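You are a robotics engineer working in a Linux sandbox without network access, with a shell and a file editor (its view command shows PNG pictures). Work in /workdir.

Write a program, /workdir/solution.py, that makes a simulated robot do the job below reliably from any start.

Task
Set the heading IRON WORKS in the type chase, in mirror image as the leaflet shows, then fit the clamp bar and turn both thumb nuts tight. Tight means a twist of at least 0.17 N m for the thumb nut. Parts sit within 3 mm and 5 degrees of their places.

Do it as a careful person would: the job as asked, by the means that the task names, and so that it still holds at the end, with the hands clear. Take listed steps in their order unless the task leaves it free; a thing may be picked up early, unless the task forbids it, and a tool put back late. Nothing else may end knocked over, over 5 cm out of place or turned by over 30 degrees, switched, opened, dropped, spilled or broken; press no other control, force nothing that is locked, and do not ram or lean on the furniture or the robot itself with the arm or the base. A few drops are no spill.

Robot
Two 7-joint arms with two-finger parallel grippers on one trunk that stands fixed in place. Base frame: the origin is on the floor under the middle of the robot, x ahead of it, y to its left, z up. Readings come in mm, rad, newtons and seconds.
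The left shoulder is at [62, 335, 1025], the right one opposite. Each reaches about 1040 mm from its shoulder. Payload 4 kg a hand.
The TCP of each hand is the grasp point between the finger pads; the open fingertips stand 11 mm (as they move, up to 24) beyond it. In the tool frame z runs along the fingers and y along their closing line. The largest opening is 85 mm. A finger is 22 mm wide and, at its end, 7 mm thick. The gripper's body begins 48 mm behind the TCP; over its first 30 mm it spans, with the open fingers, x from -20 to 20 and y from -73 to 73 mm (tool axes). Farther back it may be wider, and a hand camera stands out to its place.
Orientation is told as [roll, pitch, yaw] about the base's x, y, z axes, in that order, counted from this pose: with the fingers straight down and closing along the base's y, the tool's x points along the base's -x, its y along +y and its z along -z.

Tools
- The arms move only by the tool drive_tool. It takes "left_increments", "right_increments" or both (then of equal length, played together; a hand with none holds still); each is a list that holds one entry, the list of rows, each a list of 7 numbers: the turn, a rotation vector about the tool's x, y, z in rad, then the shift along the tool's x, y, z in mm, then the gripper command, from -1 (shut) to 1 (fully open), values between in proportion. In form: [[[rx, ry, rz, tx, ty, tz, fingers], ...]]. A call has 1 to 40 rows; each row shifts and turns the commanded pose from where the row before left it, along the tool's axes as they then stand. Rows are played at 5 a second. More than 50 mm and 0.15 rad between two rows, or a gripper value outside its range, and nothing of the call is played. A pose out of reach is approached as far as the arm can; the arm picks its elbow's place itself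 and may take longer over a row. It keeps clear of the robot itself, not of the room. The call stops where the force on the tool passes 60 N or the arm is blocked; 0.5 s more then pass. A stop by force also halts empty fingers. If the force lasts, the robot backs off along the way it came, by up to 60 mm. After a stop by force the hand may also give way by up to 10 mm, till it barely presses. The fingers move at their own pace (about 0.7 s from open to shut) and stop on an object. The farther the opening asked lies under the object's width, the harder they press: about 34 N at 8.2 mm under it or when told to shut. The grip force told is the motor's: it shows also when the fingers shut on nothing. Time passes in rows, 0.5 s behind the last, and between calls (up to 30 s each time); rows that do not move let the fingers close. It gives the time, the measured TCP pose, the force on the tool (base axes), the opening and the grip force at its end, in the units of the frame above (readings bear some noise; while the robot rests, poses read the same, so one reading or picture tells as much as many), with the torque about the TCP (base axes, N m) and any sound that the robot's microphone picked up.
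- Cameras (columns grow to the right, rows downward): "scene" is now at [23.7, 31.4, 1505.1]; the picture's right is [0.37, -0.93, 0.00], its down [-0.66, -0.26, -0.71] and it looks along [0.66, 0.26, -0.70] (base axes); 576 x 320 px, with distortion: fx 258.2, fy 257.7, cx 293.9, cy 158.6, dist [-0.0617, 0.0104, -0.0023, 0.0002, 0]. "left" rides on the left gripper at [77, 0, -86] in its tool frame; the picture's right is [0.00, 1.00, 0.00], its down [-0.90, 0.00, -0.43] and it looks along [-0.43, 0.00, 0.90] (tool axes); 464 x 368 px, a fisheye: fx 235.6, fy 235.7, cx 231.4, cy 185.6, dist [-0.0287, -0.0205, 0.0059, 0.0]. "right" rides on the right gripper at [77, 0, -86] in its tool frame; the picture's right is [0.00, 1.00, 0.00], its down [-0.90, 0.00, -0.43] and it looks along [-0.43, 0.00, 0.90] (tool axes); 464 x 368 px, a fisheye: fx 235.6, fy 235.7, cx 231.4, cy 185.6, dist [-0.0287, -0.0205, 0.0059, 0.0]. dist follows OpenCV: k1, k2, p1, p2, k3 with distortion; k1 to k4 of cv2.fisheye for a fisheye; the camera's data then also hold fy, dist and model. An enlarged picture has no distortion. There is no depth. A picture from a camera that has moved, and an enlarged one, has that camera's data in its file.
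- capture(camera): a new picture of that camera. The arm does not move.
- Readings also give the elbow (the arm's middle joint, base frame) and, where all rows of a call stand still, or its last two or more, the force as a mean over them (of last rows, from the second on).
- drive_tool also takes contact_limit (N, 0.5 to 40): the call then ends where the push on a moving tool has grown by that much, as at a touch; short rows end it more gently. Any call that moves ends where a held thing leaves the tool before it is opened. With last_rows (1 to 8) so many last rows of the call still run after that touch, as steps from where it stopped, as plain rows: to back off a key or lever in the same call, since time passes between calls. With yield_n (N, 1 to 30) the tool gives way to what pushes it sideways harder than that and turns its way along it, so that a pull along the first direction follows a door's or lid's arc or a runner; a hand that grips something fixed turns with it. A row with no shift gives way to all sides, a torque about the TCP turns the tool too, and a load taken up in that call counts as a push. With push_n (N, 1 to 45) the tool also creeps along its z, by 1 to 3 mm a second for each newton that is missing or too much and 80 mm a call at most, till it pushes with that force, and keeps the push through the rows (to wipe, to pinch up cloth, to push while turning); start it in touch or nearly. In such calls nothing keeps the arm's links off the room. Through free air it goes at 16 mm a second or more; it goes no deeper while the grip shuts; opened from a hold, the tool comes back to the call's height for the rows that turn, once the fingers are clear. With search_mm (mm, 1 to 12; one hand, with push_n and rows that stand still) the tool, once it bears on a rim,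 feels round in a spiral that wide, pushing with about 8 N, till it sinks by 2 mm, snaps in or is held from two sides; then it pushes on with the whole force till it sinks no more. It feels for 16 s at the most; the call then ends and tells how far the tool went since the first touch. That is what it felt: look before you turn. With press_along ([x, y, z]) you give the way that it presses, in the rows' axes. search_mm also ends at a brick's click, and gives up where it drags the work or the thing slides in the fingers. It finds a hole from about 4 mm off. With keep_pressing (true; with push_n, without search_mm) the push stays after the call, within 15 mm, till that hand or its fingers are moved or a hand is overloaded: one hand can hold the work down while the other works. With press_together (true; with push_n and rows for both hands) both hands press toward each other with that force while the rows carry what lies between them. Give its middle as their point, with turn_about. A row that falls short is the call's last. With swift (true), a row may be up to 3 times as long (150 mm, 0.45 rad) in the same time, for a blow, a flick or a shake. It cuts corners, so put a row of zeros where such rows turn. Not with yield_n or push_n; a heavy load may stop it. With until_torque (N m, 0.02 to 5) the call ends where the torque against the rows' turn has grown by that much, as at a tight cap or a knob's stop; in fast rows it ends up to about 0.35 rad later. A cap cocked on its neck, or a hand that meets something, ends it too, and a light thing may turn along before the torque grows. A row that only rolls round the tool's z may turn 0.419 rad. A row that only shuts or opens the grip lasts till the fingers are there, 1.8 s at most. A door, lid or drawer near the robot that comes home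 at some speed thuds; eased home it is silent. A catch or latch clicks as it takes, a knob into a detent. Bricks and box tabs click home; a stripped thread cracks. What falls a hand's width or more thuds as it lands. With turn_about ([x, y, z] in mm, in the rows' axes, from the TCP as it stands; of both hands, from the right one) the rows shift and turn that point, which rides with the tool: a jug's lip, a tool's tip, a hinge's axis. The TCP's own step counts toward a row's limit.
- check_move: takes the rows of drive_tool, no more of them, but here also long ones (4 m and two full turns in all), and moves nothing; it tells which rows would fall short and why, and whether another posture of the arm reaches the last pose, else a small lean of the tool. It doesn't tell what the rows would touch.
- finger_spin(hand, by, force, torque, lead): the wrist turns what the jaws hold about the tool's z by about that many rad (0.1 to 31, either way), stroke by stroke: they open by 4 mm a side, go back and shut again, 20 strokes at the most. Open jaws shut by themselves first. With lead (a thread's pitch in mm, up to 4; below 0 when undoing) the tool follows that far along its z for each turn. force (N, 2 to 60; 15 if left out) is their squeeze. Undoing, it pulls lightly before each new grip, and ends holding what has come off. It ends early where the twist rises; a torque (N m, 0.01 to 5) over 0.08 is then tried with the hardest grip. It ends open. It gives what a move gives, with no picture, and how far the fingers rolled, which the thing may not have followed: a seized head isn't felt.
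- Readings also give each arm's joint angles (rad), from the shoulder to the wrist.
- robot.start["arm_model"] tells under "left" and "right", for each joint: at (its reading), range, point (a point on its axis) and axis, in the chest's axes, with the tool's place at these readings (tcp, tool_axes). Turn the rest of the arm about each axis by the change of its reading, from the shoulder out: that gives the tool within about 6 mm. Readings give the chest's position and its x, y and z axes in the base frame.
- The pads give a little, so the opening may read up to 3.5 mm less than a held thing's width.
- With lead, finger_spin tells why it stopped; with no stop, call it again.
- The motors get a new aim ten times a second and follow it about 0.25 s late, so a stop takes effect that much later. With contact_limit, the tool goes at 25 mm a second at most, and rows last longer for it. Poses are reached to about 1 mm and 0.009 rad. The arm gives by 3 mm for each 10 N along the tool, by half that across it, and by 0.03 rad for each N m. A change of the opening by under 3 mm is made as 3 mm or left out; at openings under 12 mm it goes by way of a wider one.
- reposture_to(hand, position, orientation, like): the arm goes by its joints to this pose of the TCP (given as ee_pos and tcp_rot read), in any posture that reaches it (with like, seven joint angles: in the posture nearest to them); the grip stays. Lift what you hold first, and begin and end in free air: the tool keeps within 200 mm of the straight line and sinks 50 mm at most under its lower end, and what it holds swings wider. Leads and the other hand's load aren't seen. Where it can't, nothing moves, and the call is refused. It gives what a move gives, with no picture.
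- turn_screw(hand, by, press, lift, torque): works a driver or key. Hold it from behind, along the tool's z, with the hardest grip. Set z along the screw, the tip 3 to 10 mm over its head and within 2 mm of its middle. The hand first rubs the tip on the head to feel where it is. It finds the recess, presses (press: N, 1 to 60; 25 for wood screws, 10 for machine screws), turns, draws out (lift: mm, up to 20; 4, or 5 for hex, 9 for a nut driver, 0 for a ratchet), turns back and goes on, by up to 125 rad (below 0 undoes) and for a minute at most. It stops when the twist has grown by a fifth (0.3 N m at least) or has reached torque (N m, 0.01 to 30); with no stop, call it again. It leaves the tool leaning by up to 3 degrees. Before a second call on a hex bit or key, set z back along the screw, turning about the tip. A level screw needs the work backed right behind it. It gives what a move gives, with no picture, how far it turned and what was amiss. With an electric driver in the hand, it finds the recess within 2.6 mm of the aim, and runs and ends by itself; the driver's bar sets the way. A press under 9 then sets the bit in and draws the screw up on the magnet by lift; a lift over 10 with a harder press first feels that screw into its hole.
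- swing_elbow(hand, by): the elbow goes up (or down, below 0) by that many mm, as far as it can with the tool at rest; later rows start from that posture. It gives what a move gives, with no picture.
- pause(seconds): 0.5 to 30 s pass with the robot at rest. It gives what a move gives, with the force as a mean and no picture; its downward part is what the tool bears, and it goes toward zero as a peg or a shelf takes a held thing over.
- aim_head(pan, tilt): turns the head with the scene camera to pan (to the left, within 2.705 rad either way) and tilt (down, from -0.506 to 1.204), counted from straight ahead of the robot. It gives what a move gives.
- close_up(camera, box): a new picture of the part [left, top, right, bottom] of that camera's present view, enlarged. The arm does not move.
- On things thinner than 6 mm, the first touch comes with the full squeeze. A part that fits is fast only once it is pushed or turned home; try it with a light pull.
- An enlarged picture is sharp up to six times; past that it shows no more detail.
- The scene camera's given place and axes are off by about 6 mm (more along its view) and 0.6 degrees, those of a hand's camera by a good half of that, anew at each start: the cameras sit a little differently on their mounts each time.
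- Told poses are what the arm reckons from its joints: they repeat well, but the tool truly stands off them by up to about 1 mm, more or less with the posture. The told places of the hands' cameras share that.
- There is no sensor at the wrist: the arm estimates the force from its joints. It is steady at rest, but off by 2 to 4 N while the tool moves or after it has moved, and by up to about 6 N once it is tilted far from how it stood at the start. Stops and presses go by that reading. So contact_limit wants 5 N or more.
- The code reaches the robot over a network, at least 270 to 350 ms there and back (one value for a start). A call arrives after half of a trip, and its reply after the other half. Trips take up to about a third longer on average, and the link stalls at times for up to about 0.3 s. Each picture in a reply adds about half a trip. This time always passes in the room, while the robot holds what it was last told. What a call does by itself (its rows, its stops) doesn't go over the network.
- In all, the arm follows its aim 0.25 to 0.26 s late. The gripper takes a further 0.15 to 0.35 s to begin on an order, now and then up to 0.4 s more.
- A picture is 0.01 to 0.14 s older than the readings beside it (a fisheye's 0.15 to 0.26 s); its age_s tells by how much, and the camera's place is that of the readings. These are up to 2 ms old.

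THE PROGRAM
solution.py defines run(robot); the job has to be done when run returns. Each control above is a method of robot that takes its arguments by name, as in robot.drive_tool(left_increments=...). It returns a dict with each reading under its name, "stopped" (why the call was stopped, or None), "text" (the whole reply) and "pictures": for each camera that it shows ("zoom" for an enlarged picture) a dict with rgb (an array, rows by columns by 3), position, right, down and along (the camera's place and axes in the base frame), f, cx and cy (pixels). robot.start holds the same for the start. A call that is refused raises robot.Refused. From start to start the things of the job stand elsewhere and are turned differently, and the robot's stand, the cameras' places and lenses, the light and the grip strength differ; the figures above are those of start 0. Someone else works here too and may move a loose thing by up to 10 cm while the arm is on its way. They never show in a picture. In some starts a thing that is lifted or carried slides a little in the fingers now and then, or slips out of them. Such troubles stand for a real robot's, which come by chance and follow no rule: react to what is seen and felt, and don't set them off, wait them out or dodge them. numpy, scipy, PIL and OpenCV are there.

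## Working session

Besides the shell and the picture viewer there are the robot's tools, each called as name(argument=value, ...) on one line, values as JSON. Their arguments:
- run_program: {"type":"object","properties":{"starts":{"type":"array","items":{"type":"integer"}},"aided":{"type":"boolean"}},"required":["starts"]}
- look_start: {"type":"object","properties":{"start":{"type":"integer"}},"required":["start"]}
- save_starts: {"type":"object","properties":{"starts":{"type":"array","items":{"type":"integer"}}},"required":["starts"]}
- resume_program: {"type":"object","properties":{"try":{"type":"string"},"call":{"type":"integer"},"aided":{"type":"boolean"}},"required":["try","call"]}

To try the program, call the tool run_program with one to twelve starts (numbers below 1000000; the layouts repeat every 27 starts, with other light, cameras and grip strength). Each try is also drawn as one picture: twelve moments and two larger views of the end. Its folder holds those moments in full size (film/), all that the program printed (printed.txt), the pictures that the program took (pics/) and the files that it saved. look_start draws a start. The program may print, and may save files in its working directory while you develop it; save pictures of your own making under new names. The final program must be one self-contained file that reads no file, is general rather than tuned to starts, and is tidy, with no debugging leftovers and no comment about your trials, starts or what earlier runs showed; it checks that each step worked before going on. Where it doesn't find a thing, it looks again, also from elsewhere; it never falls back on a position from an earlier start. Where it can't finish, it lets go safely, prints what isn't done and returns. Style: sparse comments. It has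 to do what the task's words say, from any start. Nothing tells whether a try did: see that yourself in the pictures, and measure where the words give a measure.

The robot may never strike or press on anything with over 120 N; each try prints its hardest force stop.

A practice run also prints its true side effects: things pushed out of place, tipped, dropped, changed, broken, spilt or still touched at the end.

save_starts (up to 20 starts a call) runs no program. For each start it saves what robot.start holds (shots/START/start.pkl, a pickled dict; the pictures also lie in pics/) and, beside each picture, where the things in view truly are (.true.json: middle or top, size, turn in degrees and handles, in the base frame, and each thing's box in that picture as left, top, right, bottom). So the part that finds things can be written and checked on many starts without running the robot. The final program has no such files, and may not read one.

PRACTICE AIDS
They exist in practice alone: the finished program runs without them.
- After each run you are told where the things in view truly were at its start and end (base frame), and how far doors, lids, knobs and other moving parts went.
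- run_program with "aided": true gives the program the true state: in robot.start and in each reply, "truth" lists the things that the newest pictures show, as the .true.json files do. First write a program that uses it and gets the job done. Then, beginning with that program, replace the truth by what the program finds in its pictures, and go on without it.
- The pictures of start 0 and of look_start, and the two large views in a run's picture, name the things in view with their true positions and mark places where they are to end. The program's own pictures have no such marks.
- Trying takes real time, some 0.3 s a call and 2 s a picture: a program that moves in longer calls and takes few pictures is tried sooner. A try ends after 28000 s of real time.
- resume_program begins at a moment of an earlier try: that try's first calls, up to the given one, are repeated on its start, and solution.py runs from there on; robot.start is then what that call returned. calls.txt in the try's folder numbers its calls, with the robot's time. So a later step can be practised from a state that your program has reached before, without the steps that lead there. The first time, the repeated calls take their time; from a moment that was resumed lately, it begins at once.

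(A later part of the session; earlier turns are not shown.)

```bash
cd /workdir && cat src/e_hands.py; cat dev/ed.py dev/build.py dev/dbg.py dev/x3.py
```

```text
# ---------------------------------------------------------------- picking and placing

class Grasp:
    """A way to hold a part. grip is the hand's pose in the part's frame."""

    def __init__(self, arm, grip, width, spare):
        self.arm, self.grip, self.width, self.spare = arm, grip, width, spare


def pinch(width, x=0.0, y=0.0, z=0.0, yaw=0.0, lean=0.0):
    """The hand's pose with the fingertips at a point, leaning about their closing line."""
    return flat(x, y, z, yaw) @ frame(turn=(0, lean, 0)) @ flat(z=fingertip(width))


def pad_share(length, height, x, z, lean):
    """How much of a face the pads cover with their tips at (x, z) from its middle, as a share of a full grip."""
    u, v = np.meshgrid(np.linspace(-0.47, 0.47, 15) * length - x, np.linspace(-0.47, 0.47, 15) * height - z)
    covered = (abs(u * np.cos(lean) - v * np.sin(lean)) < 11) & (u * np.sin(lean) + v * np.cos(lean) > 0)
    return min(1.0, covered.mean() * length * height / (min(length, 22) * min(height, 13)))


class Handler(Scene):
    """Moves parts about."""

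    def __init__(self, robot):
        super().__init__(robot)
        self.grasp = None
        self.lost, self.disturbed = [], False
        self.chance = np.random.default_rng(0)

    def clearance(self, hand, opening, obstacles):
        points = apply(hand, hand_points(round(opening)))
        daring = np.clip(3 * self.setbacks - 3, 0, 12)
        return min([self.table.room_at(points).min() + daring, 3 * (points[:, 2].min() - self.level)]
                   + [box_distance(apply(inv(pose), points), box).min() for pose, box in obstacles
                      if apart(pose, hand) < 250])

    def slack(self, arm, hand, lift=CARRY):
        return min(arm.slack(hand), arm.slack(raised(hand, lift)))

    def fitting_grips(self, step, chase):
        """The width that the left hand spans to put a part in its place, and the grips that are in reach."""
        place = chase @ step.place
        if step.kind == "nut":
            width, grips = 24, [pinch(24, z=2.5, yaw=self.left.bearing(place[:3, 3]) + PI - yaw_of(place))]
        elif step.kind == "bar":
            width, grips = 46, [pinch(46, 0, 6, 5.5, yaw) for yaw in (PI / 2, -PI / 2)]
        else:
            half = SHAPES[step.kind].size[0] / 2
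            back = max(0.0, 12.5 - half) if step.place[0, 3] + half < WALL - 1 else 0.0
            width, grips = 30, [pinch(30, -back, 0, 11.7, yaw) for yaw in (0, PI)]
        return width, [grip for grip in grips if self.slack(self.left, place @ grip, CARRY - FLOOR) > 0
                       and self.room(place @ grip, width + 6) > 0]

    def workable(self, part, options, obstacles, most=12):
        """Of (cost, arm, grip, width), the grasps that are in reach and have room, best first."""
        rated = []
        for cost, arm, grip, width in sorted(options, key=lambda option: option[0]):
            hand = part.pose @ grip
            slack = self.slack(arm, hand)
            for spare in (12.0, 7.0) if slack > 0 else ():
                room = self.clearance(hand, width + spare, obstacles)
                if room > 1.5 and self.clearance(hand, width, obstacles) > 0.5:
                    cost += self.chance.normal() * min(self.setbacks, 3) - min(room, 6) - min(slack, 30) / 15
                    rated.append((cost - 0.4 * spare, Grasp(arm, grip, width, spare)))
                    break
            if len(rated) >= 5 * most:
                break
        return [grasp for _, grasp in sorted(rated, key=lambda pair: pair[0])[:most]]

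    def direct_grasp(self, part, step, obstacles):
        """A grasp that serves both for picking the part and for fitting it."""
        if not part.upright:
            return None
        arm, options = self.left, []
        width, grips = self.fitting_grips(step, self.chase)
        for grip, turn in itertools.product(grips, np.arange(0, 2 * PI - 0.01, part.shape.period)):
            swing = arm.twist(part.pose @ flat(yaw=turn) @ grip) - arm.twist(self.chase @ step.place @ grip)
            options.append((0.5 * abs(swing), arm, flat(yaw=turn) @ grip, width))
        return next(iter(self.workable(part, options, obstacles, 4)), None)

    def shifting_grasps(self, part, up):
        """Grasps with either hand, leaning if need be, that can leave a part with this axis of its own up."""
        in_chase = inv(self.chase) @ part.pose
        if (self.on_chase(part) and part.shape.size[1] == 30 and part.upright and in_chase[2, 3] < FLOOR + 3
                and abs(in_chase[1, 0]) < 0.1):
            place = flat(*in_chase[:3, 3])
            width, grips = self.fitting_grips(Step(part.kind, place, part.kind), self.chase)
            return [Grasp(self.left, inv(in_chase) @ place @ grip, width, 4.0) for grip in grips]
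        rest = centre_of(part.kind) @ inv(righting(face_up(part.pose)))
        size = abs(part.shape.size @ rest[:3, :3])
        round_sided = part.kind == "nut" and abs(rest[2, 2]) > 0.9
        lying = raised(righting(up), -lowest(part.kind, righting(up)))
        options = []
        for turn in np.arange(0, 2 * PI - 0.01, PI / 8 if round_sided else PI / 2):
            axes = rest @ flat(yaw=turn)
            length, width, height = size if abs(np.cos(turn)) > 0.5 else size[[1, 0, 2]]
            if width > 60 or abs(axes[:3, 1] @ up) > 0.1:
                continue
            face = (length, height)
            if part.kind == "nut" and width > 20:
                face = (6, height) if round_sided else (length, 6)
            rolls = {0.0, 0.1, -0.1, -round(np.arcsin((part.pose @ axes)[2, 1]), 1)}
            offsets = (-30, -15, 0, 15, 30) if part.kind == "bar" else (-6, -3, 0, 3, 6)
            depths = np.maximum(height / 2 - np.array([22, 16, 13, 10, 7, 4]), 2 - height / 2)
            for lean, x, depth in itertools.product(np.arange(-10, 11) / 10, offsets, set(depths)):
                z = depth + 11 * abs(np.sin(lean))
                share = pad_share(*face, x, z, lean)
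                for roll in rolls if share > 0.3 and z > height / 2 - 15 else ():
                    grip = axes @ frame(turn=(roll, 0, 0)) @ pinch(width, x, 0, z, 0, lean)
                    hand, landing = part.pose @ grip, lying @ grip
                    tilts = tilt_of(hand), tilt_of(landing)
                    if (max(tilts) < 1.01 and abs(hand[2, 1]) < 0.6
                            and apply(landing, hand_points(round(width)))[:, 2].min() > 1.1):
                        cost = (6 * sum(tilts) + 25 * abs(roll) + 15 * abs(hand[2, 1]) - 8 * share
                                + 6 * abs(x) / max(length, 20))
                        options += [(cost + 2 * (arm is not self.active), arm, grip, width)
                                    for arm in (self.left, self.right)]
        return self.workable(part, options, self.obstacles(part))

    def can_right(self, part, obstacles):
        """Whether a part lies on its side, with room for a hand to lean over its top."""
        top = part.pose[:3, 2]
        hands = [flat(*part.centre[:2], self.level + 10, np.arctan2(top[1], top[0]) + turn) @ pinch(30, lean=lean)
                 for turn, lean in ((0, 0.9), (PI, -0.7))]
        return abs(top[2]) < 0.1 and any(self.slack(arm, hand) > 8 and self.clearance(hand, 42, obstacles) > 4
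                                         for arm in (self.left, self.right) for hand in hands)

    def free_place(self, part, grasp, up, step=None, keep_off=()):
        """A bare place on the table where this grasp can leave the part, ready for its step."""
        obstacles = self.obstacles(part) + list(keep_off)
        lying = frame(turn=rotation_vector(righting(part.pose[:3, :3] @ up) @ part.pose)) @ inv(centre_of(part.kind))
        lying = raised(lying, -lowest(part.kind, lying))
        if apply(lying @ grasp.grip, hand_points(round(grasp.width)))[:, 2].min() < 1:
            return None
        reach = STRETCH + WRIST * np.sin(tilt_of(lying @ grasp.grip))
        half = np.sort(part.shape.size)[1] / 2
        grid = np.mgrid[-400:401:15, -500:501:15, 0:1].reshape(3, -1).T + self.spot(self.chase)
        room = np.min([box_distance(apply(inv(pose), grid), box) for pose, box in obstacles], axis=0) - half
        firm = np.array([cv2.pointPolygonTest(self.firm_ground, (x, y), True) for x, y, _ in grid])
        good = ((room > 12) & (firm > -15 - 5 * self.setbacks) & (self.table.margin(grid) > half + 20)
                & (norm(grid[:, :2] - self.left.shoulder[:2], axis=1) < STRETCH - 10)
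                & (norm(grid[:, :2] - grasp.arm.shoulder[:2], axis=1) < reach))
        cost = (norm(grid - part.pose[:3, 3], axis=1) + 0.5 * norm(grid - self.chase[:3, 3], axis=1)
                - 8 * np.minimum(room, 42 if up[2] > 0.9 and half < 20 else 75)
                + 20 * self.setbacks * self.chance.normal(size=len(grid)))
        outline = part.shape.samples[:, :3]
        turns = sorted(np.arange(-5, 7) * PI / 6, key=abs)
        for point, turn in itertools.product(grid[good][np.argsort(cost[good])][:150], turns):
            there = Part(part.kind, flat(*point, turn) @ lying)
            hand, edges = there.pose @ grasp.grip, apply(there.pose, outline)
            if (self.slack(grasp.arm, hand) > 5 and self.table.margin(edges).min() > 18
                    and self.clearance(hand, grasp.width + 8, obstacles) > 3 and depth_in(edges, obstacles).max() < -10
                    and (not step or self.direct_grasp(there, step, obstacles) or self.can_right(there, obstacles))):
                return there.pose

    def lose(self, part):
        """Notes that a part lies about there, in no known pose."""
        self.lost.append(part)
        self.disturbed |= apart(part.pose, self.chase) < 200

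    def pick(self, part, grasp):
        arm, hand = grasp.arm, part.pose @ grasp.grip
        arm.gap = grasp.width + grasp.spare
        if norm(rotation_vector(inv(hand) @ arm.aim)) > 0.15 or apart(hand, arm.aim) > 6:
            self.go(arm, raised(hand, HOVER), arm.gap)
        arm.move(raised(hand, 26), settle=1)
        blocked = arm.drive(hand, contact_limit=8) and arm.pose[2, 3] > hand[2, 3] + 2
        if not blocked:
            arm.fingers(grasp.width - 10)
        if part in self.loose:
            self.loose.remove(part)
        if blocked or not -2.5 < arm.opening - grasp.width < (2.5 if part.upright else 7):
            arm.fingers(grasp.width + grasp.spare)
            self.lose(part)
            raise Trouble("the fingers met something on the way down" if blocked else "the fingers did not close on it")
        miss = inv(hand) @ arm.pose
        grasp.grip = grasp.grip @ frame(miss[:3, 3] * [1, 0, 1], rotation_vector(miss) * EY)
        self.held, self.grasp = part, grasp

    def bear(self, *poses, **options):
        """Takes the held part through these poses of its own; returns why the arm stopped short, or None."""
        arm, part = self.grasp.arm, self.held
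        stopped = arm.drive(*[pose @ self.grasp.grip for pose in poses], **options)
        part.pose = arm.pose @ inv(self.grasp.grip)
        if arm.opening < self.grasp.width - 4 or "left the tool" in (stopped or ""):
            self.held = None
            self.lose(part)
            arm.fingers(self.grasp.width + 4)
            self.rise(arm, 90)
            raise Trouble("it slipped out of the fingers")
        return stopped

    def aloft(self, pose):
        """A pose of the held part, at the height where it and the hand pass over everything."""
        hand = apply(pose @ self.grasp.grip, hand_points(round(self.grasp.width)))
        return raised(pose, self.level + CARRY - min(lowest(self.held.kind, pose), hand[:, 2].min()))

    def route(self, start, end):
        """The held part's way, which goes round the chase and not over it where that is not much longer."""
        arm, grip = self.grasp.arm, self.grasp.grip
        radius = norm(self.held.shape.size[:2]) / 2
        x, y = SHAPES["chase"].size[:2] / 2 + radius + 5
        abreast = np.clip(apply(inv(self.chase), end[:3, 3])[0], -x, x)
        points = apply(self.chase, [(a, b, 0) for a in (-x, abreast, x) for b in (-y, y)])
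        stops = [shifted(end, (point - end[:3, 3]) * [1, 1, 0]) for point in points]
        stops = [stop for stop in stops if arm.slack(stop @ grip) > 0 and self.room(stop @ grip) > 5]
        weight = 12 if self.held.kind == "bar" else 2.5

        def cost(way):
            total = 10.0 * len(way)
            for a, b in itertools.pairwise(way):
                line = apply(inv(self.chase), np.linspace(a[:3, 3], b[:3, 3], 25)) * [1, 1, 0]
                over = box_distance(line, ((RAIL_END + radius / 2, -55, 0), (100, 55, 0))) < radius - 5
                total += apart(a, b) * (1 + weight * over.mean())
            return total

        return min(([start, *via, end] for n in range(3) for via in itertools.permutations(stops, n)), key=cost)

    def carry(self, pose):
        """Takes the held part to above a pose."""
        arm, grip = self.grasp.arm, self.grasp.grip
        way = self.route(self.aloft(arm.aim @ inv(grip)), self.aloft(pose))
        way = [hand @ inv(grip) for hand in self.clear_way(arm, *[stop @ grip for stop in way])]
        if self.bear(*way, step=28.0) or not arm.arrived():
            raise Trouble("the arm did not get there with it")

    def release(self, spare):
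        self.grasp.arm.fingers(self.grasp.arm.opening + spare)
        part, self.held = self.held, None
        return part

    def put_down(self, pose):
        arm = self.grasp.arm
        self.carry(pose)
        self.bear(raised(pose, 16), settle=0)
        self.bear(raised(pose, -0.5), contact_limit=6)
        settled = self.held.pose[2, 3] < pose[2, 3] + 3 and abs(arm.opening - self.grasp.width) < 2
        part = self.release(8.0)
        part.pose, part.score = pose, 0.6
        if settled and part.upright:
            self.loose.append(part)
        else:
            self.lose(part)
        self.rise(arm)

    def plan_shift(self, part, step, keep_off):
        """A grasp and a place: upright if that can be had, else a quarter turn nearer to it, else as it lies."""
        now = face_up(part.pose)
        ups = [EZ] if now[2] > 0.9 else [EZ, now] if now[2] > -0.9 else [EY, -EY, EX, -EX, now]
        for up in ups if lowest(part.kind, part.pose) < self.level + 4 and max(abs(part.pose[2, :3])) > 0.98 else [now]:
            for grasp in self.shifting_grasps(part, up):
                pose = self.free_place(part, grasp, up, step if up[2] > -0.9 else None, keep_off)
                if pose is not None:
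                    return grasp, pose
        return None, None

    def shift(self, part, step=None, keep_off=(), depth=0):
        """Moves a part to a free place on the table, or else a neighbour that is in the way of that."""
        grasp, pose = self.plan_shift(part, step, keep_off)
        if grasp is None:
            near = [other for other in self.loose
                    if other is not part and other.kind in NEEDED and apart(other.pose, part.pose) < 90]
            if near and not depth:
                return self.shift(min(near, key=lambda other: apart(other.pose, part.pose)), None,
                                  [(flat(*self.spot(part.pose)), ((-60, -60, 0), (60, 60, 20)))], 1)
            self.loose.remove(part)
            self.lose(part)
            if self.setbacks:
                self.shove(part)
            raise Trouble("the fingers have no room to grip it")
        if not self.recheck(part, grasp):
            return self.seek(part.kind, part.pose)
        self.pick(part, grasp)
        self.put_down(pose)

    def shove(self, part):
        """Pushes a part a little way with the shut fingers."""
        obstacles, outline = self.obstacles(), apply(part.pose, part.shape.samples[:, :3])
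        yaw = yaw_of(part.pose @ inv(righting(face_up(part.pose))))
        plans = []
        for arm, quarter, turn, lean, share in itertools.product(
                (self.left, self.right), range(4), (0, PI), (0, 0.4, -0.4), (0.2, 0.5, 0.75)):
            heading = flat(*part.centre[:2], outline[:, 2].min(), yaw + quarter * PI / 2)
            way, local = 30 * heading[:3, 0], apply(inv(heading), outline)
            back = local[:, 0].min() - 15 - 10 * abs(lean)
            hand = heading @ pinch(0, back, 0, share * local[:, 2].max() + 11 * abs(lean), turn, lean)
            if (min(self.slack(arm, hand), arm.slack(shifted(hand, way))) > 0
                    and self.table.margin(outline + way).min() > 10
                    and self.clearance(hand, 0, obstacles + [part.solid]) > 1.5
                    and self.clearance(shifted(hand, way), 0, obstacles) > 0.5):
                cost = (max(-15, depth_in(outline + way, obstacles).max()) + 5 * share + 5 * abs(lean)
                        + 0.2 * norm(part.centre + way - arm.shoulder) + self.setbacks * self.chance.normal())
                plans.append((cost, arm, hand, way))
        for _, arm, hand, way in sorted(plans, key=lambda plan: plan[0])[:1]:
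            self.go(arm, raised(hand, HOVER), 0)
            if not arm.drive(hand, contact_limit=8):
                arm.drive(shifted(hand, way), contact_limit=12, step=3.0)
                arm.drive(shifted(arm.pose, -0.1 * way), settle=0)
                part.pose = shifted(part.pose, 0.8 * way)
            self.rise(arm, 90)

    def take(self, step):
        """Gets a part for this step into the left hand, held as the step needs it."""
        checked = None
        for _ in range(8):
            self.find_lost()
            parts = sorted((p for p in self.loose if p.kind == step.kind), key=lambda p: (p is not checked, -p.score))
            plans = ((part, self.direct_grasp(part, step, self.obstacles(part))) for part in parts)
            part, grasp = next((plan for plan in plans if plan[1]), (None, None))
            if not parts:
                self.seek(step.kind)
            elif grasp is None:
                self.shift(parts[0], step)
            elif part is checked:
                self.pick(part, grasp)
                return self.match_turn(step)
            elif self.recheck(part, grasp):
                checked = part
            else:
                self.seek(step.kind, part.pose)
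        raise Trouble("it could not be picked up")

    def match_turn(self, step):
        """Counts a symmetric part as turned so that the grip on it is one that can fit it."""
        part, grasp = self.held, self.grasp
        grips = self.fitting_grips(step, self.chase)[1]
        turns = [flat(yaw=turn) for turn in np.arange(0, 2 * PI - 0.01, part.shape.period)]
        turn = min(turns, key=lambda turn: min(norm(turn @ grasp.grip - grip) for grip in grips))
        part.pose, grasp.grip = part.pose @ inv(turn), turn @ grasp.grip

    def find_lost(self):
        while self.lost:
            self.seek(self.lost[0].kind, self.lost[0].pose)
            self.lost.pop(0)


def sub(f,a,b,n=1):
    s=open(f).read(); assert s.count(a)>=1,(f,a)
    if n==1: assert s.count(a)==1,(f,a,s.count(a))
    open(f,'w').write(s.replace(a,b))
def between(f,a,b,new):
    s=open(f).read(); i=s.index(a); j=s.index(b,i); open(f,'w').write(s[:i]+new+s[j:])
A,B,C,D,E,F=['/workdir/src/'+n for n in ('a_geom.py','b_vision.py','c_arm.py','d_job.py','e_hands.py','f_job.py')]
import glob,sys
extra=sys.argv[1:]
s=''.join(open(f).read() for f in sorted(glob.glob('/workdir/src/[a-y]_*.py'))).rstrip()+'\n'
for f in extra: s+='\n\n'+open(f).read()
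open('/workdir/solution.py','w').write(s)
compile(s,'solution.py','exec'); print(len(s.splitlines()),'lines')
import pickle, sys, time, traceback
np.set_printoptions(precision=2, suppress=True, linewidth=220)
LOG=[]; OUT=open('trace.txt','w')
def tr(*a): print(*a,file=OUT,flush=True)
def kind_of(n): return {'type chase':'chase','spacing block':'spacer','clamp bar':'bar','thumb nut':'nut'}.get(n, n[7].upper() if n.startswith('letter') else None)
class Spy:
    def __init__(s,r): s.r=r; s.start=r.start; s.Refused=r.Refused; s.n=0; s.job=None
    def __getattr__(s,n):
        def f(**k):
            r=getattr(s.r,n)(**k); s.n+=1
            fr=sys._getframe(1); st=[]
            while fr:
                if fr.f_code.co_name not in ('play','drive','move','look','look_round','run','attempt','fit','w','<module>','_run','bear','<genexpr>','<lambda>') and fr.f_code.co_filename==sys._getframe(0).f_code.co_filename: st.append(fr.f_code.co_name)
                fr=fr.f_back
            tag='<'.join(st[:4]); j=s.job
            if n=='close_up':
                a=j.left if k['camera']=='left' else j.right; p=dict(r['pictures']['zoom']); p['rgb']=cv2.imencode('.png',p['rgb'])[1]
                LOG.append(dict(n=s.n,tag=tag,pic=p,truth=r.get('truth'),opening=a.opening,side=a.side,lens=a.lens.copy(),chase=j.chase,level=j.level,done=[STEPS.index(q) for q in j.done],held=j.held and (j.held.kind,j.grasp.grip.copy()),loose=[(p.kind,p.pose,p.score) for p in j.loose],lost=[(p.kind,p.pose) for p in j.lost]))
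                tr(s.n,'pic',len(LOG)-1,tag)
            elif n not in ('check_move','capture'):
                h='left' if 'left_increments' in k or k.get('hand')=='left' else 'right'
                snd=[l for l in r['text'].split('\n') if 'sound' in l.lower() or 'heard' in l.lower()]
                tr(s.n,tag,h[0],'t',r['clock'],r[h+'_ee_pos'],'F',r[h+'_ft_force'],'op',r[h+'_opening'],'q7',round(r[h+'_joint angles'][6],1),(r['stopped'] or '')[:70],*snd,*[f'{q}={r[q]}' for q in ('fingers rolled','strokes') if q in r])
            return r
        return f
def _wrap(name,after):
    old=getattr(Job,name)
    def w(self,*a,**k):
        r=old(self,*a,**k); after(self,r,*a,**k); return r
    setattr(Job,name,w)
def _pp(p): return (p.kind,*[round(float(v),1) for v in p.centre],'up',*[round(float(v),2) for v in p.pose[2,:3]],'yaw',round(float(np.degrees(yaw_of(p.pose)))),'q',round(float(p.score),2))
_wrap('survey',lambda j,r:tr('SURVEY level',round(j.level,2),'lens',j.left.lens,[(p.kind,*map(int,p.pose[:2,3]),round(float(p.score),2)) for p in j.loose]))
_wrap('measure',lambda j,r,s,v,*a:tr('MEASURE',s.name,a,r and (j.offset(s,r),round(float(wrap(yaw_of(inv(j.chase@s.place)@r.pose),r.shape.period))*100,1),'q',round(float(r.score),2))))
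_wrap('pose_in_hand',lambda j,r,*a,**k:tr('HOLD',j.held.kind,(r[0]@j.grasp.grip)[:3,3],rotation_vector(r[0]@j.grasp.grip)*100,'q',round(r[1],2)))
_wrap('track_chase',lambda j,r,*a:tr('CHASE',r,j.chase[:3,3],round(np.degrees(yaw_of(j.chase)),1)))
_wrap('locate',lambda j,r,*a:tr('LOCATE',a[0],r and _pp(j.loose[-1])))
_wrap('lose',lambda j,r,p:tr('LOSE',_pp(p)))
_wrap('recheck',lambda j,r,p,g:tr('RECHECK',r,_pp(p),g.arm.side,g.spare))
_wrap('seek',lambda j,r,k,*a:tr('SEEK',[_pp(p) for p in j.loose if p.kind==k]))
_print=print
def print(*a,**k):
    _print(*a,**k)
    if 'file' not in k: _print('PRINT',*a,file=OUT,flush=True)
_run=run; _init=Job.__init__
def _i(self,robot): _init(self,robot); robot.job=self
Job.__init__=_i
def run(robot):
    t=time.time(); c=time.process_time()
    try: _run(Spy(robot))
    finally: pickle.dump(LOG,open('log.pkl','wb')); tr('real',round(time.time()-t),'cpu',round(time.process_time()-c))
_arr=Arm.arrived
def _a(self):
    aim=self.aim; r=_arr(self)
    if not r: tr('NOT ARRIVED aim',aim[:3,3],split(aim),'pose',self.pose[:3,3],split(self.pose),'slack',self.slack(aim),'twist',self.twist(aim),self.twist(self.pose)); tr(self.last['text'])
    return r
Arm.arrived=_a
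_rd=Arm.read
def _r(self,reply): self.last=reply; return _rd(self,reply)
Arm.read=_r
_sp=Arm.spin; _n=[0]
def _s(self,t):
    r=_sp(self,t); tr(self.last['text']); _n[0]+=1
    if _n[0]>13: raise DeadEnd('enough')
    return r
Arm.spin=_s
```

```bash
cd /workdir && sed -n 1,45p src/f_job.py; ls runs | tail -30; cat runs/031_start203/printed.txt; cat runs/031_start201/printed.txt
```

```text
# ---------------------------------------------------------------- the job

class Job(Handler):
    def __init__(self, robot):
        super().__init__(robot)
        self.drawn = np.zeros(3)

    def run(self):
        for _ in range(5 * len(STEPS)):
            if not self.todo or self.setbacks > 9:
                break
            step = self.todo[0]
            try:
                if self.table is None:
                    self.survey()
                self.put_right()
                if step is self.todo[0]:
                    self.fit(step)
                    self.done.add(step)
                    self.setbacks = 0
                    self.disturbed = self.todo[:1] == [BAR]
            except (Trouble, self.robot.Refused) as trouble:
                print(f"{step.name}: {trouble}; trying again")
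                self.setbacks += 1
            except DeadEnd as trouble:
                print(f"{step.name}: {trouble}")
                break

    def finish(self):
        """Lets go, checks the whole work once more and takes the hands away."""
        for action in (self.empty_hand, self.put_chase_back, self.inspect, lambda: self.park(self.active or self.left)):
            try:
                action()
            except (Trouble, self.robot.Refused) as trouble:
                print(trouble)
        print("Not done: " + ", ".join(step.name for step in self.todo) if self.todo else "All is set and tight.")

    def inspect(self):
        if self.done:
            views = self.look_over_chase()
            for step in set(self.done):
                part = self.measure(step, views)
                if part is None or norm(self.offset(step, part)) > 3:
                    self.done.remove(step)

027_start119
027_start124
027_start127
028_start111
028_start119
028_start124
028_start127
029_start111
029_start119
029_start124
029_start127
029_start129
029_start132
030_start118
030_start126
031_start200
031_start201
031_start202
031_start203
031_start204
031_start205
031_start206
031_start207
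031_start208
031_start209
031_start210
031_start211
032_start201
032_start203
034_start203
N in line 1: it slipped out of the fingers; trying again
thumb nut 1: the left arm did not get where it was sent (out of reach); trying again
thumb nut 1: the left arm did not get where it was sent (out of reach); trying again
thumb nut 1: it is not seen in its place; trying again
thumb nut 1: it does not run down tight
Not done: thumb nut 1, thumb nut 2
spacer in line 1: the left arm did not get where it was sent (out of reach); trying again
spacer in line 1: the left arm did not get where it was sent (out of reach); trying again
spacer in line 1: the left arm did not get where it was sent (out of reach); trying again
spacer in line 1: the left arm did not get where it was sent (out of reach); trying again
spacer in line 1: the left arm did not get where it was sent (out of reach); trying again
spacer in line 1: the left arm did not get where it was sent (out of reach); trying again
spacer in line 1: the left arm did not get where it was sent (out of reach); trying again
spacer in line 1: the left arm did not get where it was sent (out of reach); trying again
spacer in line 1: the left arm did not get where it was sent (out of reach); trying again
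spacer in line 1: the left arm did not get where it was sent (out of reach); trying again
the left arm did not get where it was sent (out of reach)
Not done: spacer in line 1, I in line 1, R in line 1, O in line 1, N in line 1, spacer in line 1, W in line 2, O in line 2, R in line 2, K in line 2, S in line 2, clamp bar, thumb nut 1, thumb nut 2
```

```bash
cd /workdir && cat src/a_geom.py | sed -n 1,330p
```

```text
"""Sets IRON WORKS in the type chase, fits the clamp bar and tightens both thumb nuts."""
import functools
import itertools
import re

import cv2
import numpy as np
from numpy.lib.stride_tricks import sliding_window_view
from numpy.linalg import inv, norm
from scipy import ndimage, sparse

PI = np.pi
EX, EY, EZ = np.eye(3)
AXES = [EX, EY, EZ, -EX, -EY, -EZ]


# ---------------------------------------------------------------- poses (4 x 4, mm)

def rotation(vector):
    return cv2.Rodrigues(np.array(vector, float))[0]


def rotation_vector(matrix):
    return cv2.Rodrigues(np.array(matrix[:3, :3], float))[0].ravel()


def frame(position=(0, 0, 0), turn=(0, 0, 0)):
    pose = np.eye(4)
    pose[:3, :3] = rotation(turn)
    pose[:3, 3] = position
    return pose


def flat(x=0.0, y=0.0, z=0.0, yaw=0.0):
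    return frame((x, y, z), (0, 0, yaw))


def nudge(v):
    """A small motion: a shift in mm, then a turn in hundredths of a radian."""
    return frame(v[:3], np.asarray(v[3:6]) / 100)


def shifted(pose, offset):
    return frame(offset) @ pose


def raised(pose, height):
    return shifted(pose, (0, 0, height))


def apply(pose, points):
    return np.asarray(points, float) @ pose[:3, :3].T + pose[:3, 3]


def righting(direction):
    """The shortest turn that makes a direction point up."""
    axis = np.cross(direction, EZ)
    return frame(turn=(axis / norm(axis) if norm(axis) > 1e-6 else EX) * np.arctan2(norm(axis), direction[2]))


def yaw_of(pose):
    return np.arctan2(pose[1, 0], pose[0, 0])


def tilt_of(pose):
    return np.arccos(np.clip(pose[2, 2], -1, 1))


def wrap(angle, period=2 * PI):
    return (angle + period / 2) % period - period / 2


def apart(a, b):
    return norm(a[:2, 3] - b[:2, 3])


def corners(box):
    return np.array(list(itertools.product(*zip(*box))), float)


def box_distance(points, box):
    return norm(np.maximum(0, np.maximum(np.subtract(box[0], points), points - np.array(box[1]))), axis=-1)


# ---------------------------------------------------------------- the parts

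# Chase frame: on the table under its middle, x toward the end wall, y toward the first line.
FLOOR, RAIL_TOP, WALL, RAIL_END = 10.0, 20.0, 86.0, -40.4
RAIL_IN, RAIL_OUT, LINE_Y = 7.4, 37.6, 22.5
STUD_X, STUD_Y, STUD_TOP, PITCH = -74.0, 30.0, 30.0, 1.25
HOLE_X = -8.0
LINES = ((LINE_Y, ("spacer", "I", "R", "O", "N", "spacer")), (-LINE_Y, ("W", "O", "R", "K", "S")))
WIDTHS = dict(I=13, R=22, O=26, N=28, W=36, K=24, S=20, E=18, M=32)
BODY, RELIEF = 20.0, 3.0
EITHER, BOTH, OUTLINE = 0, 1, 2


def arc(x, y, a, b, start, end, grow=0.0, power=2.0):
    t = np.radians(np.linspace(start, end, int(abs(end - start) / 12) + 2))
    c, s = (np.sign(v) * abs(v) ** (2 / power) for v in (np.cos(t), np.sin(t)))
    normal = np.stack([b * np.cos(t), a * np.sin(t)], 1)
    return list(np.stack([x + a * c, y + b * s], 1) + grow * normal / norm(normal, axis=1)[:, None])


def glyph_outlines():
    """The mirrored letters from above: outer contours anticlockwise, counters clockwise."""
    def half_turned(points):
        return points + [(-x, -y) for x, y in points]

    def mirrored(points):
        return points + [(-x, y) for x, y in points[::-1]]

    spine = arc(0, 5.4, 6.3, 5.4, -90, 160, 2.2) + arc(0, 5.4, 6.3, 5.4, 160, -90, -2.2)[:-1]
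    return dict(
        I=[half_turned([(2.2, -13), (2.2, 13)])],
        R=[[(5.1, -13), (9.5, -13), (9.5, 13)] + arc(-1.1, 5, 8, 8, 90, 248)
           + [(-9.5, -13), (-4.4, -13), (0.8, -3), (5.1, -3)],
           [(5.1, 8.6), (5.1, 1.4)] + arc(-1.1, 5, 3.6, 3.6, 270, 90)],
        O=[arc(0, 0, 11.5, 13, 0, 360, power=2.5)[1:], arc(0, 0, 7.1, 8.6, 360, 0, power=2.9)[1:]],
        N=[half_turned([(-12.5, -13), (-7.4, -13), (8.1, 6.6), (8.1, -13), (12.5, -13)])],
        W=[mirrored([(0.01, 4.9), (4.9, -13), (9.6, -13), (16.3, 13), (11.7, 13), (7.2, -4.3), (2.3, 13)])],
        K=[[(6.1, -13), (10.5, -13), (10.5, 13), (6.1, 13), (6.1, 2.1), (-3.9, 13), (-9.8, 13), (-0.2, 1.3),
            (-10.1, -13), (-4.6, -13), (3, -2.3), (6.1, -5.3)]],
        S=[half_turned(spine)],
        E=[[(-7.5, -13), (7.5, -13), (7.5, 13), (-7.5, 13), (-7.5, 8.6), (3.1, 8.6), (3.1, 2.2), (-5.3, 2.2),
            (-5.3, -2.2), (3.1, -2.2), (3.1, -8.6), (-7.5, -8.6)]],
        M=[mirrored([(2, -13), (10.1, 5.1), (10.1, -13), (14.5, -13), (14.5, 13), (8.8, 13), (0.01, -6.4)])])


class Shape:
    """Edge samples of a rigid part, each with the normals of the two faces that meet there."""

    def __init__(self, size, period=2 * PI):
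        self.size = np.array(size, float)
        self.period = period
        self.box = (self.size * [-0.5, -0.5, 0], self.size * [0.5, 0.5, 1])
        self.solids = []
        self.samples = np.zeros((0, 14))

    def edge(self, a, b, face1, face2, rule=EITHER, weight=1.0, step=2.0):
        a, b = np.array(a, float), np.array(b, float)
        length = norm(b - a)
        n = max(1, round(length / step))
        if length > 0.3:
            rest = [*(b - a) / length, *face1, *face2, rule, weight]
            self.samples = np.vstack([self.samples] + [[*(a + (b - a) * (i + 0.5) / n), *rest] for i in range(n)])

    def prism(self, contour, bottom, top, rule=EITHER, weight=1.0, step=2.0):
        for a, b in zip(contour, np.roll(contour, -1, 0)):
            side = np.array([b[1] - a[1], a[0] - b[0], 0]) / max(norm(np.subtract(a, b)), 1e-6)
            if top is not None:
                self.edge((*a, top), (*b, top), EZ, side, rule, weight, step)
            if bottom is not None:
                self.edge((*a, bottom), (*b, bottom), side, side, BOTH, weight, step)

    def cuboid(self, low, high, weight=1.0, step=2.0):
        ends = np.array([low, high], float)
        for k, i, j in itertools.product(range(3), (0, 1), (0, 1)):
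            u, v = (k + 1) % 3, (k + 2) % 3
            line = ends.copy()
            line[:, u], line[:, v] = ends[i, u], ends[j, v]
            self.edge(*line, np.eye(3)[u] * (2 * i - 1), np.eye(3)[v] * (2 * j - 1), EITHER, weight, step)
        self.solids.append((low, high))


def chase_shape():
    chase = Shape((200, 110, RAIL_TOP))
    top, lip, plate = RAIL_TOP, RAIL_TOP - 1.7, FLOOR - 1.6

    def edge(*args):
        chase.edge(*args, step=3.0)

    for s in (1, -1):
        edge((-100, 55 * s, 0), (100, 55 * s, 0), s * EY, s * EY, BOTH)
        edge((-100, 54.9 * s, plate), (RAIL_END, 54.9 * s, plate), EZ, s * EY)
        edge((RAIL_END, 54.9 * s, top), (100, 54.9 * s, top), EZ, s * EY)
        for y, side in ((RAIL_IN, s), (RAIL_OUT, -s)):
            slope = (EZ + side * EY) / np.sqrt(2)
            edge((RAIL_END, s * y, lip), (WALL, s * y, lip), slope, side * EY)
            edge((RAIL_END, s * y - 1.7 * side, top), (WALL, s * y - 1.7 * side, top), EZ, slope, EITHER, 0.3)
        for y0, y1 in ((0, 5.5), (40, 54)):
            edge((RAIL_END, s * y0, top), (RAIL_END, s * y1, top), EZ, -EX)
            edge((RAIL_END, s * y0, plate), (RAIL_END, s * y1, plate), EZ, -EX, BOTH, 0.5)
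        edge((WALL - 0.5, s * 9, lip), (WALL - 0.5, s * 36, lip), (EZ - EX) / np.sqrt(2), -EX)
        edge((WALL + 1.4, s * 9, top), (WALL + 1.4, s * 36, top), EZ, (EZ - EX) / np.sqrt(2), EITHER, 0.5)
        edge((100 * s, -55, 0), (100 * s, 55, 0), s * EX, s * EX, BOTH)
        chase.prism(arc(STUD_X, s * STUD_Y, 3, 3, 0, 360)[::2], None, STUD_TOP, EITHER, 0.3)
        chase.solids += [((RAIL_END, s * 46.4 - 8.6, 0), (100, s * 46.4 + 8.6, lip)),
                         ((STUD_X - 4, s * STUD_Y - 4, 0), (STUD_X + 4, s * STUD_Y + 4, STUD_TOP))]
    edge((-99.7, -55, plate), (-99.7, 55, plate), EZ, -EX)
    edge((99.9, -55, top), (99.9, 55, top), EZ, EX)
    chase.solids += [((-100, -55, 0), (100, 55, plate)), ((WALL, -55, 0), (100, 55, lip)),
                     ((RAIL_END, -RAIL_IN, 0), (100, RAIL_IN, lip))]
    return chase


def make_shapes():
    shapes = dict(chase=chase_shape(), spacer=Shape((19.5, 30, 19), PI), bar=Shape((46, 100, 10)),
                  nut=Shape((24, 24, 12), PI / 18))
    for letter, contours in GLYPHS.items():
        half = WIDTHS[letter] / 2
        block = shapes[letter] = Shape((2 * half, 30, BODY), PI if letter in "IONS" else 2 * PI)
        block.cuboid((0.1 - half, -14.9, 0), (half - 0.1, 14.9, BODY), 0.25)
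        for contour in contours:
            block.prism(np.array(contour), BODY, BODY + RELIEF, OUTLINE, step=1.5)
    shapes["spacer"].cuboid((-9.6, -14.8, 0), (9.6, 14.8, 19), step=1.5)
    bar, nut = shapes["bar"], shapes["nut"]
    bar.cuboid((-23, -50, 0), (23, 50, 10), step=3.0)
    bar.edge((19.8, -50, 10), (19.8, 50, 10), EZ, EZ, step=3.0)
    for s in (1, -1):
        bar.prism(arc(HOLE_X, s * STUD_Y, 4.7, 4.7, 360, 0), None, 10, weight=1.5)
    nut.prism(arc(0, 0, 11.1, 11.1, 0, 360), None, 12)
    nut.prism(arc(0, 0, 4.15, 4.15, 360, 0), None, 12)
    nut.prism(arc(0, 0, 11.6, 11.6, 0, 360), 0.7, None, weight=0.5)
    nut.solids.append(((-9, -9, 0), (9, 9, 12)))
    return shapes


GLYPHS = glyph_outlines()
SHAPES = make_shapes()


def height_of(kind):
    return STUD_TOP if kind == "chase" else SHAPES[kind].size[2] + RELIEF * (kind in GLYPHS)


def bounds(kind):
    low, high = SHAPES[kind].box
    return low, np.array([high[0], high[1], height_of(kind)])


def centre_of(kind):
    return flat(z=SHAPES[kind].size[2] / 2)


def lowest(kind, pose):
    return apply(pose, corners(bounds(kind)))[:, 2].min()


class Part:
    def __init__(self, kind, pose, score=1.0):
        self.kind, self.pose, self.score = kind, pose, score
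        self.shape = SHAPES[kind]

    @property
    def centre(self):
        return (self.pose @ centre_of(self.kind))[:3, 3]

    @property
    def upright(self):
        return tilt_of(self.pose) < 0.05

    @property
    def solid(self):
        return self.pose, bounds(self.kind)


def face_up(pose):
    """The axis of a pose that points most nearly up."""
    return max(AXES, key=lambda axis: pose[2, :3] @ axis)


def swapped(part, tolerance):
    """The poses in which a part would fill about the same space."""
    size, middle = part.shape.size, centre_of(part.kind)
    turns = [flat(yaw=quarter * PI / 2) @ righting(up) for up in AXES for quarter in range(4)]
    return [part.pose @ middle @ turn @ inv(middle) for turn in turns
            if norm(abs(turn[:3, :3] @ size) - size) < tolerance]


def laid_flat(kind, pose, levels):
    """The pose of a part that lies nearly flat, laid on the nearest of some levels; else None."""
    up, centre = pose[:3, :3] @ face_up(pose), (pose @ centre_of(kind))[:3, 3]
    pose = frame(centre) @ righting(up) @ frame(-centre) @ pose
    lift = min(levels - lowest(kind, pose), key=abs)
    return raised(pose, lift) if up[2] > 0.95 and abs(lift) < 5 else None


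# ---------------------------------------------------------------- the hand

# Hand frame: at the TCP, z toward the wrist, y along the closing line, the camera on the side of -x.
TOOL_AXES = np.array([-1.0, 1.0, -1.0])
MOUNT = np.array([[0, 0.90283, 0.43, -77], [1, 0, 0, 0], [0, 0.43, -0.90283, 86.5], [0, 0, 0, 1.0]])
OPEN = 85.0


def fingertip(opening):
    """How far the fingertips stand beyond the TCP."""
    return np.sqrt(57.0 ** 2 - (opening / 2 - 5.3) ** 2) - 32.4


def both_sides(box):
    (x0, y0, z0), (x1, y1, z1) = box
    return [box, ((x0, -y1, z0), (x1, -y0, z1))]


def gripper_boxes(opening):
    y, z = opening / 2, -fingertip(opening)
    return (both_sides(((-11, y, z), (11, y + 7, z + 37)))
            + both_sides(((-7.5, y + 7, z + 6.5), (7.5, y + 13.5, z + 45)))
            + both_sides(((-18, min(y, 17), z + 39), (18, y + 40, 70))) + [((-20, -73, 48), (20, 73, 75))])


@functools.cache
def hand_points(opening):
    """Points on the undersides of the fingers, the gripper's body, the camera and the wrist."""
    boxes = gripper_boxes(opening) + [((-103, -25, 74), (55, 25, 120))]
    boxes += [((-45, -45, z), (45, 45, z + 80)) for z in (150, 230)]
    return np.array([(x, y, low[2]) for low, high in boxes for x in np.linspace(low[0], high[0], 7)
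                     for y in np.linspace(low[1], high[1], 3 if high[1] - low[1] < 10 else 6)])


def pad_shape(opening):
    """The light side faces of the finger pads."""
    pads = Shape((1, 1, 1))
    y, z = opening / 2, -fingertip(opening)
    for s in (1, -1):
        for d in (1.6, 6.8):
            pads.edge((-11, s * (y + d), z + 5), (-11, s * (y + d), z + 34), -EX, -EX)
        for d in (1.8, 36.0):
            pads.edge((-11, s * (y + 2.3), z + d), (-11, s * (y + 6.1), z + d), -EX, -EX, step=0.6)
    return pads
```

```bash
cd /workdir && ls runs/031_start203 runs/032_start203 runs/034_start203; sed -n 305,420p runs/031_start203/calls.txt | cut -c1-220; cat dev/x4.py; cat runs/034_start203/printed.txt | head -80
```

```text
runs/031_start203:
calls.txt
film
film.png
pics
printed.txt
solution.py

runs/032_start203:
calls.txt
film
film.png
log.pkl
pics
printed.txt
solution.py
trace.txt

runs/034_start203:
calls.txt
film
film.png
printed.txt
solution.py
305 644.2 s close_up
306 647.4 s drive_tool
307 647.8 s close_up
308 649.7 s drive_tool
309 651.9 s drive_tool
310 653.4 s drive_tool
311 653.8 s close_up
312 656.9 s drive_tool
313 657.2 s close_up
314 658.0 s close_up
315 659.6 s drive_tool
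316 661.4 s drive_tool
317 689.5 s finger_spin
318 690.9 s drive_tool
319 691.9 s drive_tool
320 693.0 s drive_tool
321 694.8 s drive_tool
322 695.1 s close_up
323 699.5 s drive_tool
324 699.8 s close_up
325 705.9 s drive_tool
326 710.7 s drive_tool
327 711.0 s close_up
328 712.7 s drive_tool
329 714.9 s drive_tool
330 716.4 s drive_tool
331 718.4 s drive_tool
332 719.4 s drive_tool
333 721.3 s drive_tool
334 722.7 s drive_tool
335 724.0 s drive_tool
336 729.5 s drive_tool
337 734.4 s drive_tool
338 734.7 s close_up
339 737.5 s drive_tool
340 738.8 s drive_tool
341 741.1 s drive_tool
342 742.8 s drive_tool
343 743.0 s close_up
344 747.1 s drive_tool
345 747.5 s close_up
346 748.2 s close_up
347 749.9 s drive_tool
348 751.9 s drive_tool
349 774.6 s finger_spin
350 776.0 s drive_tool
351 798.5 s finger_spin
352 799.9 s drive_tool
353 810.9 s finger_spin
354 812.4 s drive_tool
355 815.3 s finger_spin
356 816.7 s drive_tool
357 819.0 s finger_spin
358 820.4 s drive_tool
359 822.7 s finger_spin
360 824.1 s drive_tool
361 826.4 s finger_spin
362 827.8 s drive_tool
363 830.2 s finger_spin
364 831.7 s drive_tool
365 834.0 s finger_spin
366 835.4 s drive_tool
367 837.7 s finger_spin
368 839.2 s drive_tool
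369 840.6 s drive_tool
370 841.0 s close_up
371 846.1 s drive_tool
372 846.4 s close_up
373 850.8 s drive_tool
374 851.1 s close_up
375 856.3 s drive_tool
376 856.6 s close_up
377 861.8 s drive_tool
378 862.1 s close_up
379 867.1 s drive_tool
380 867.5 s close_up
381 871.8 s drive_tool
382 872.1 s close_up
383 879.3 s drive_tool
384 879.6 s close_up
385 891.6 s drive_tool
386 892.0 s close_up
387 893.4 s drive_tool
388 895.6 s drive_tool
389 897.3 s drive_tool
390 899.5 s drive_tool
391 900.5 s drive_tool
392 902.3 s drive_tool
393 903.7 s drive_tool
394 904.9 s drive_tool
395 908.7 s drive_tool
396 909.0 s close_up
397 913.4 s drive_tool
398 913.8 s close_up
399 917.2 s drive_tool
400 917.5 s close_up
401 923.8 s drive_tool
402 925.2 s drive_tool
403 927.5 s drive_tool
404 928.9 s drive_tool
405 929.2 s close_up
406 932.8 s drive_tool
407 933.2 s close_up
408 934.0 s close_up
409 935.7 s drive_tool
410 938.0 s drive_tool
411 999.5 s finger_spin
412 1008.4 s drive_tool
413 1010.6 s drive_tool
414 1076.1 s finger_spin
415 1077.5 s drive_tool
416 1149.6 s finger_spin
417 1158.4 s drive_tool
418 1160.6 s drive_tool
419 1226.3 s finger_spin
420 1227.7 s drive_tool
np.set_printoptions(precision=2, suppress=True, linewidth=220)
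def show(r): print('\n'.join(l for l in r['text'].split('\n') if not l.startswith(('right','chest','head'))),'\n')
_rd=Arm.read
def _r(self,reply): self.last=reply; return _rd(self,reply)
Arm.read=_r
def run(robot):
    st=dict(robot.start); st['pictures']=dict(left=None,right=None)
    class R:
        start=st; Refused=robot.Refused
        def __getattr__(s,n): return getattr(robot,n)
    show(st); arm=Arm(R(),'left'); p=arm.pose[:3,3].copy()
    for i in range(2):
        print('SPIN',arm.spin(.3)); show(arm.last)
        t=flat(*p[:2],766+fingertip(24),split(arm.aim)[0]); print('twist',arm.twist(arm.aim),'rows',len(arm.path([t],36,.14)))
        try: arm.move(t)
        except Trouble as e: print(e)
        show(arm.last)
clock: 661.4
left_ee_pos: [677.9, 120.9, 797.3]
left_tcp_rot: [-0.003, -0.005, 2.805]
left_ft_force: [0.6, 0.1, -1.1]
left_ft_torque: [0.05, 0.12, -0.07]
left_opening: 24.0
left_finger_force: 35.5
left_joint angles: [0.3, 1.058, -0.07, 0.923, 0.07, 1.168, -0.024]
left_elbow: [412.0, 227.1, 1232.0]
left joints allow a turn about the tool's z of: [3.491, -3.491]
stopped in row 5 (left hand): the force on the tool changed by as much as was asked; the commanded pose now lies on the row's line, as far along as the tool got 

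SPIN 0.0
clock: 683.8
left_ee_pos: [678.1, 120.8, 794.5]
left_tcp_rot: [-0.002, -0.004, 2.808]
left_ft_force: [1.0, -1.0, -0.8]
left_mean force: [1.02, -0.94, -0.77]
left_ft_torque: [0.05, 0.2, 0.06]
left_opening: 0.0
left_finger_force: 32.8
left_joint angles: [0.307, 1.059, -0.047, 0.93, 0.045, 1.157, -0.014]
left_elbow: [411.0, 224.0, 1230.9]
fingers rolled: 3.142
strokes: 2
stopped: the grip shut on nothing 

twist 0.0010016786941378086 rows 2
clock: 685.2
left_ee_pos: [678.4, 120.8, 793.7]
left_tcp_rot: [-0.002, -0.002, 2.808]
left_ft_force: [-0.4, -1.2, 4.1]
left_mean force: [-0.46, -1.18, 4.19]
left_ft_torque: [0.15, 0.14, 0.02]
left_opening: 0.0
left_finger_force: 30.8
left_joint angles: [0.307, 1.059, -0.045, 0.932, 0.045, 1.154, -0.014]
left_elbow: [411.0, 224.0, 1230.9]
left joints allow a turn about the tool's z of: [3.491, -3.491] 

SPIN 0.0
clock: 719.3
left_ee_pos: [677.1, 121.1, 794.0]
left_tcp_rot: [-0.007, 0.0, 2.472]
left_ft_force: [0.5, -1.6, 0.3]
left_mean force: [0.73, -1.4, 1.91]
left_ft_torque: [0.2, 0.12, 0.0]
left_opening: 0.0
left_finger_force: 33.3
left_joint angles: [0.288, 1.054, -0.099, 0.946, 0.101, 1.141, 0.291]
left_elbow: [412.0, 230.9, 1232.9]
fingers rolled: 3.368
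strokes: 3
stopped: the grip shut on nothing 

twist -0.334925179705726 rows 2
clock: 720.7
left_ee_pos: [677.9, 120.9, 793.8]
left_tcp_rot: [-0.005, 0.0, 2.471]
left_ft_force: [-2.2, -0.9, 5.3]
left_mean force: [-2.24, -0.87, 5.2]
left_ft_torque: [0.17, 0.28, -0.01]
left_opening: 0.0
left_finger_force: 30.8
left_joint angles: [0.288, 1.058, -0.099, 0.941, 0.099, 1.145, 0.293]
left_elbow: [412.9, 230.9, 1232.2]
left joints allow a turn about the tool's z of: [3.142, -3.84] 
```

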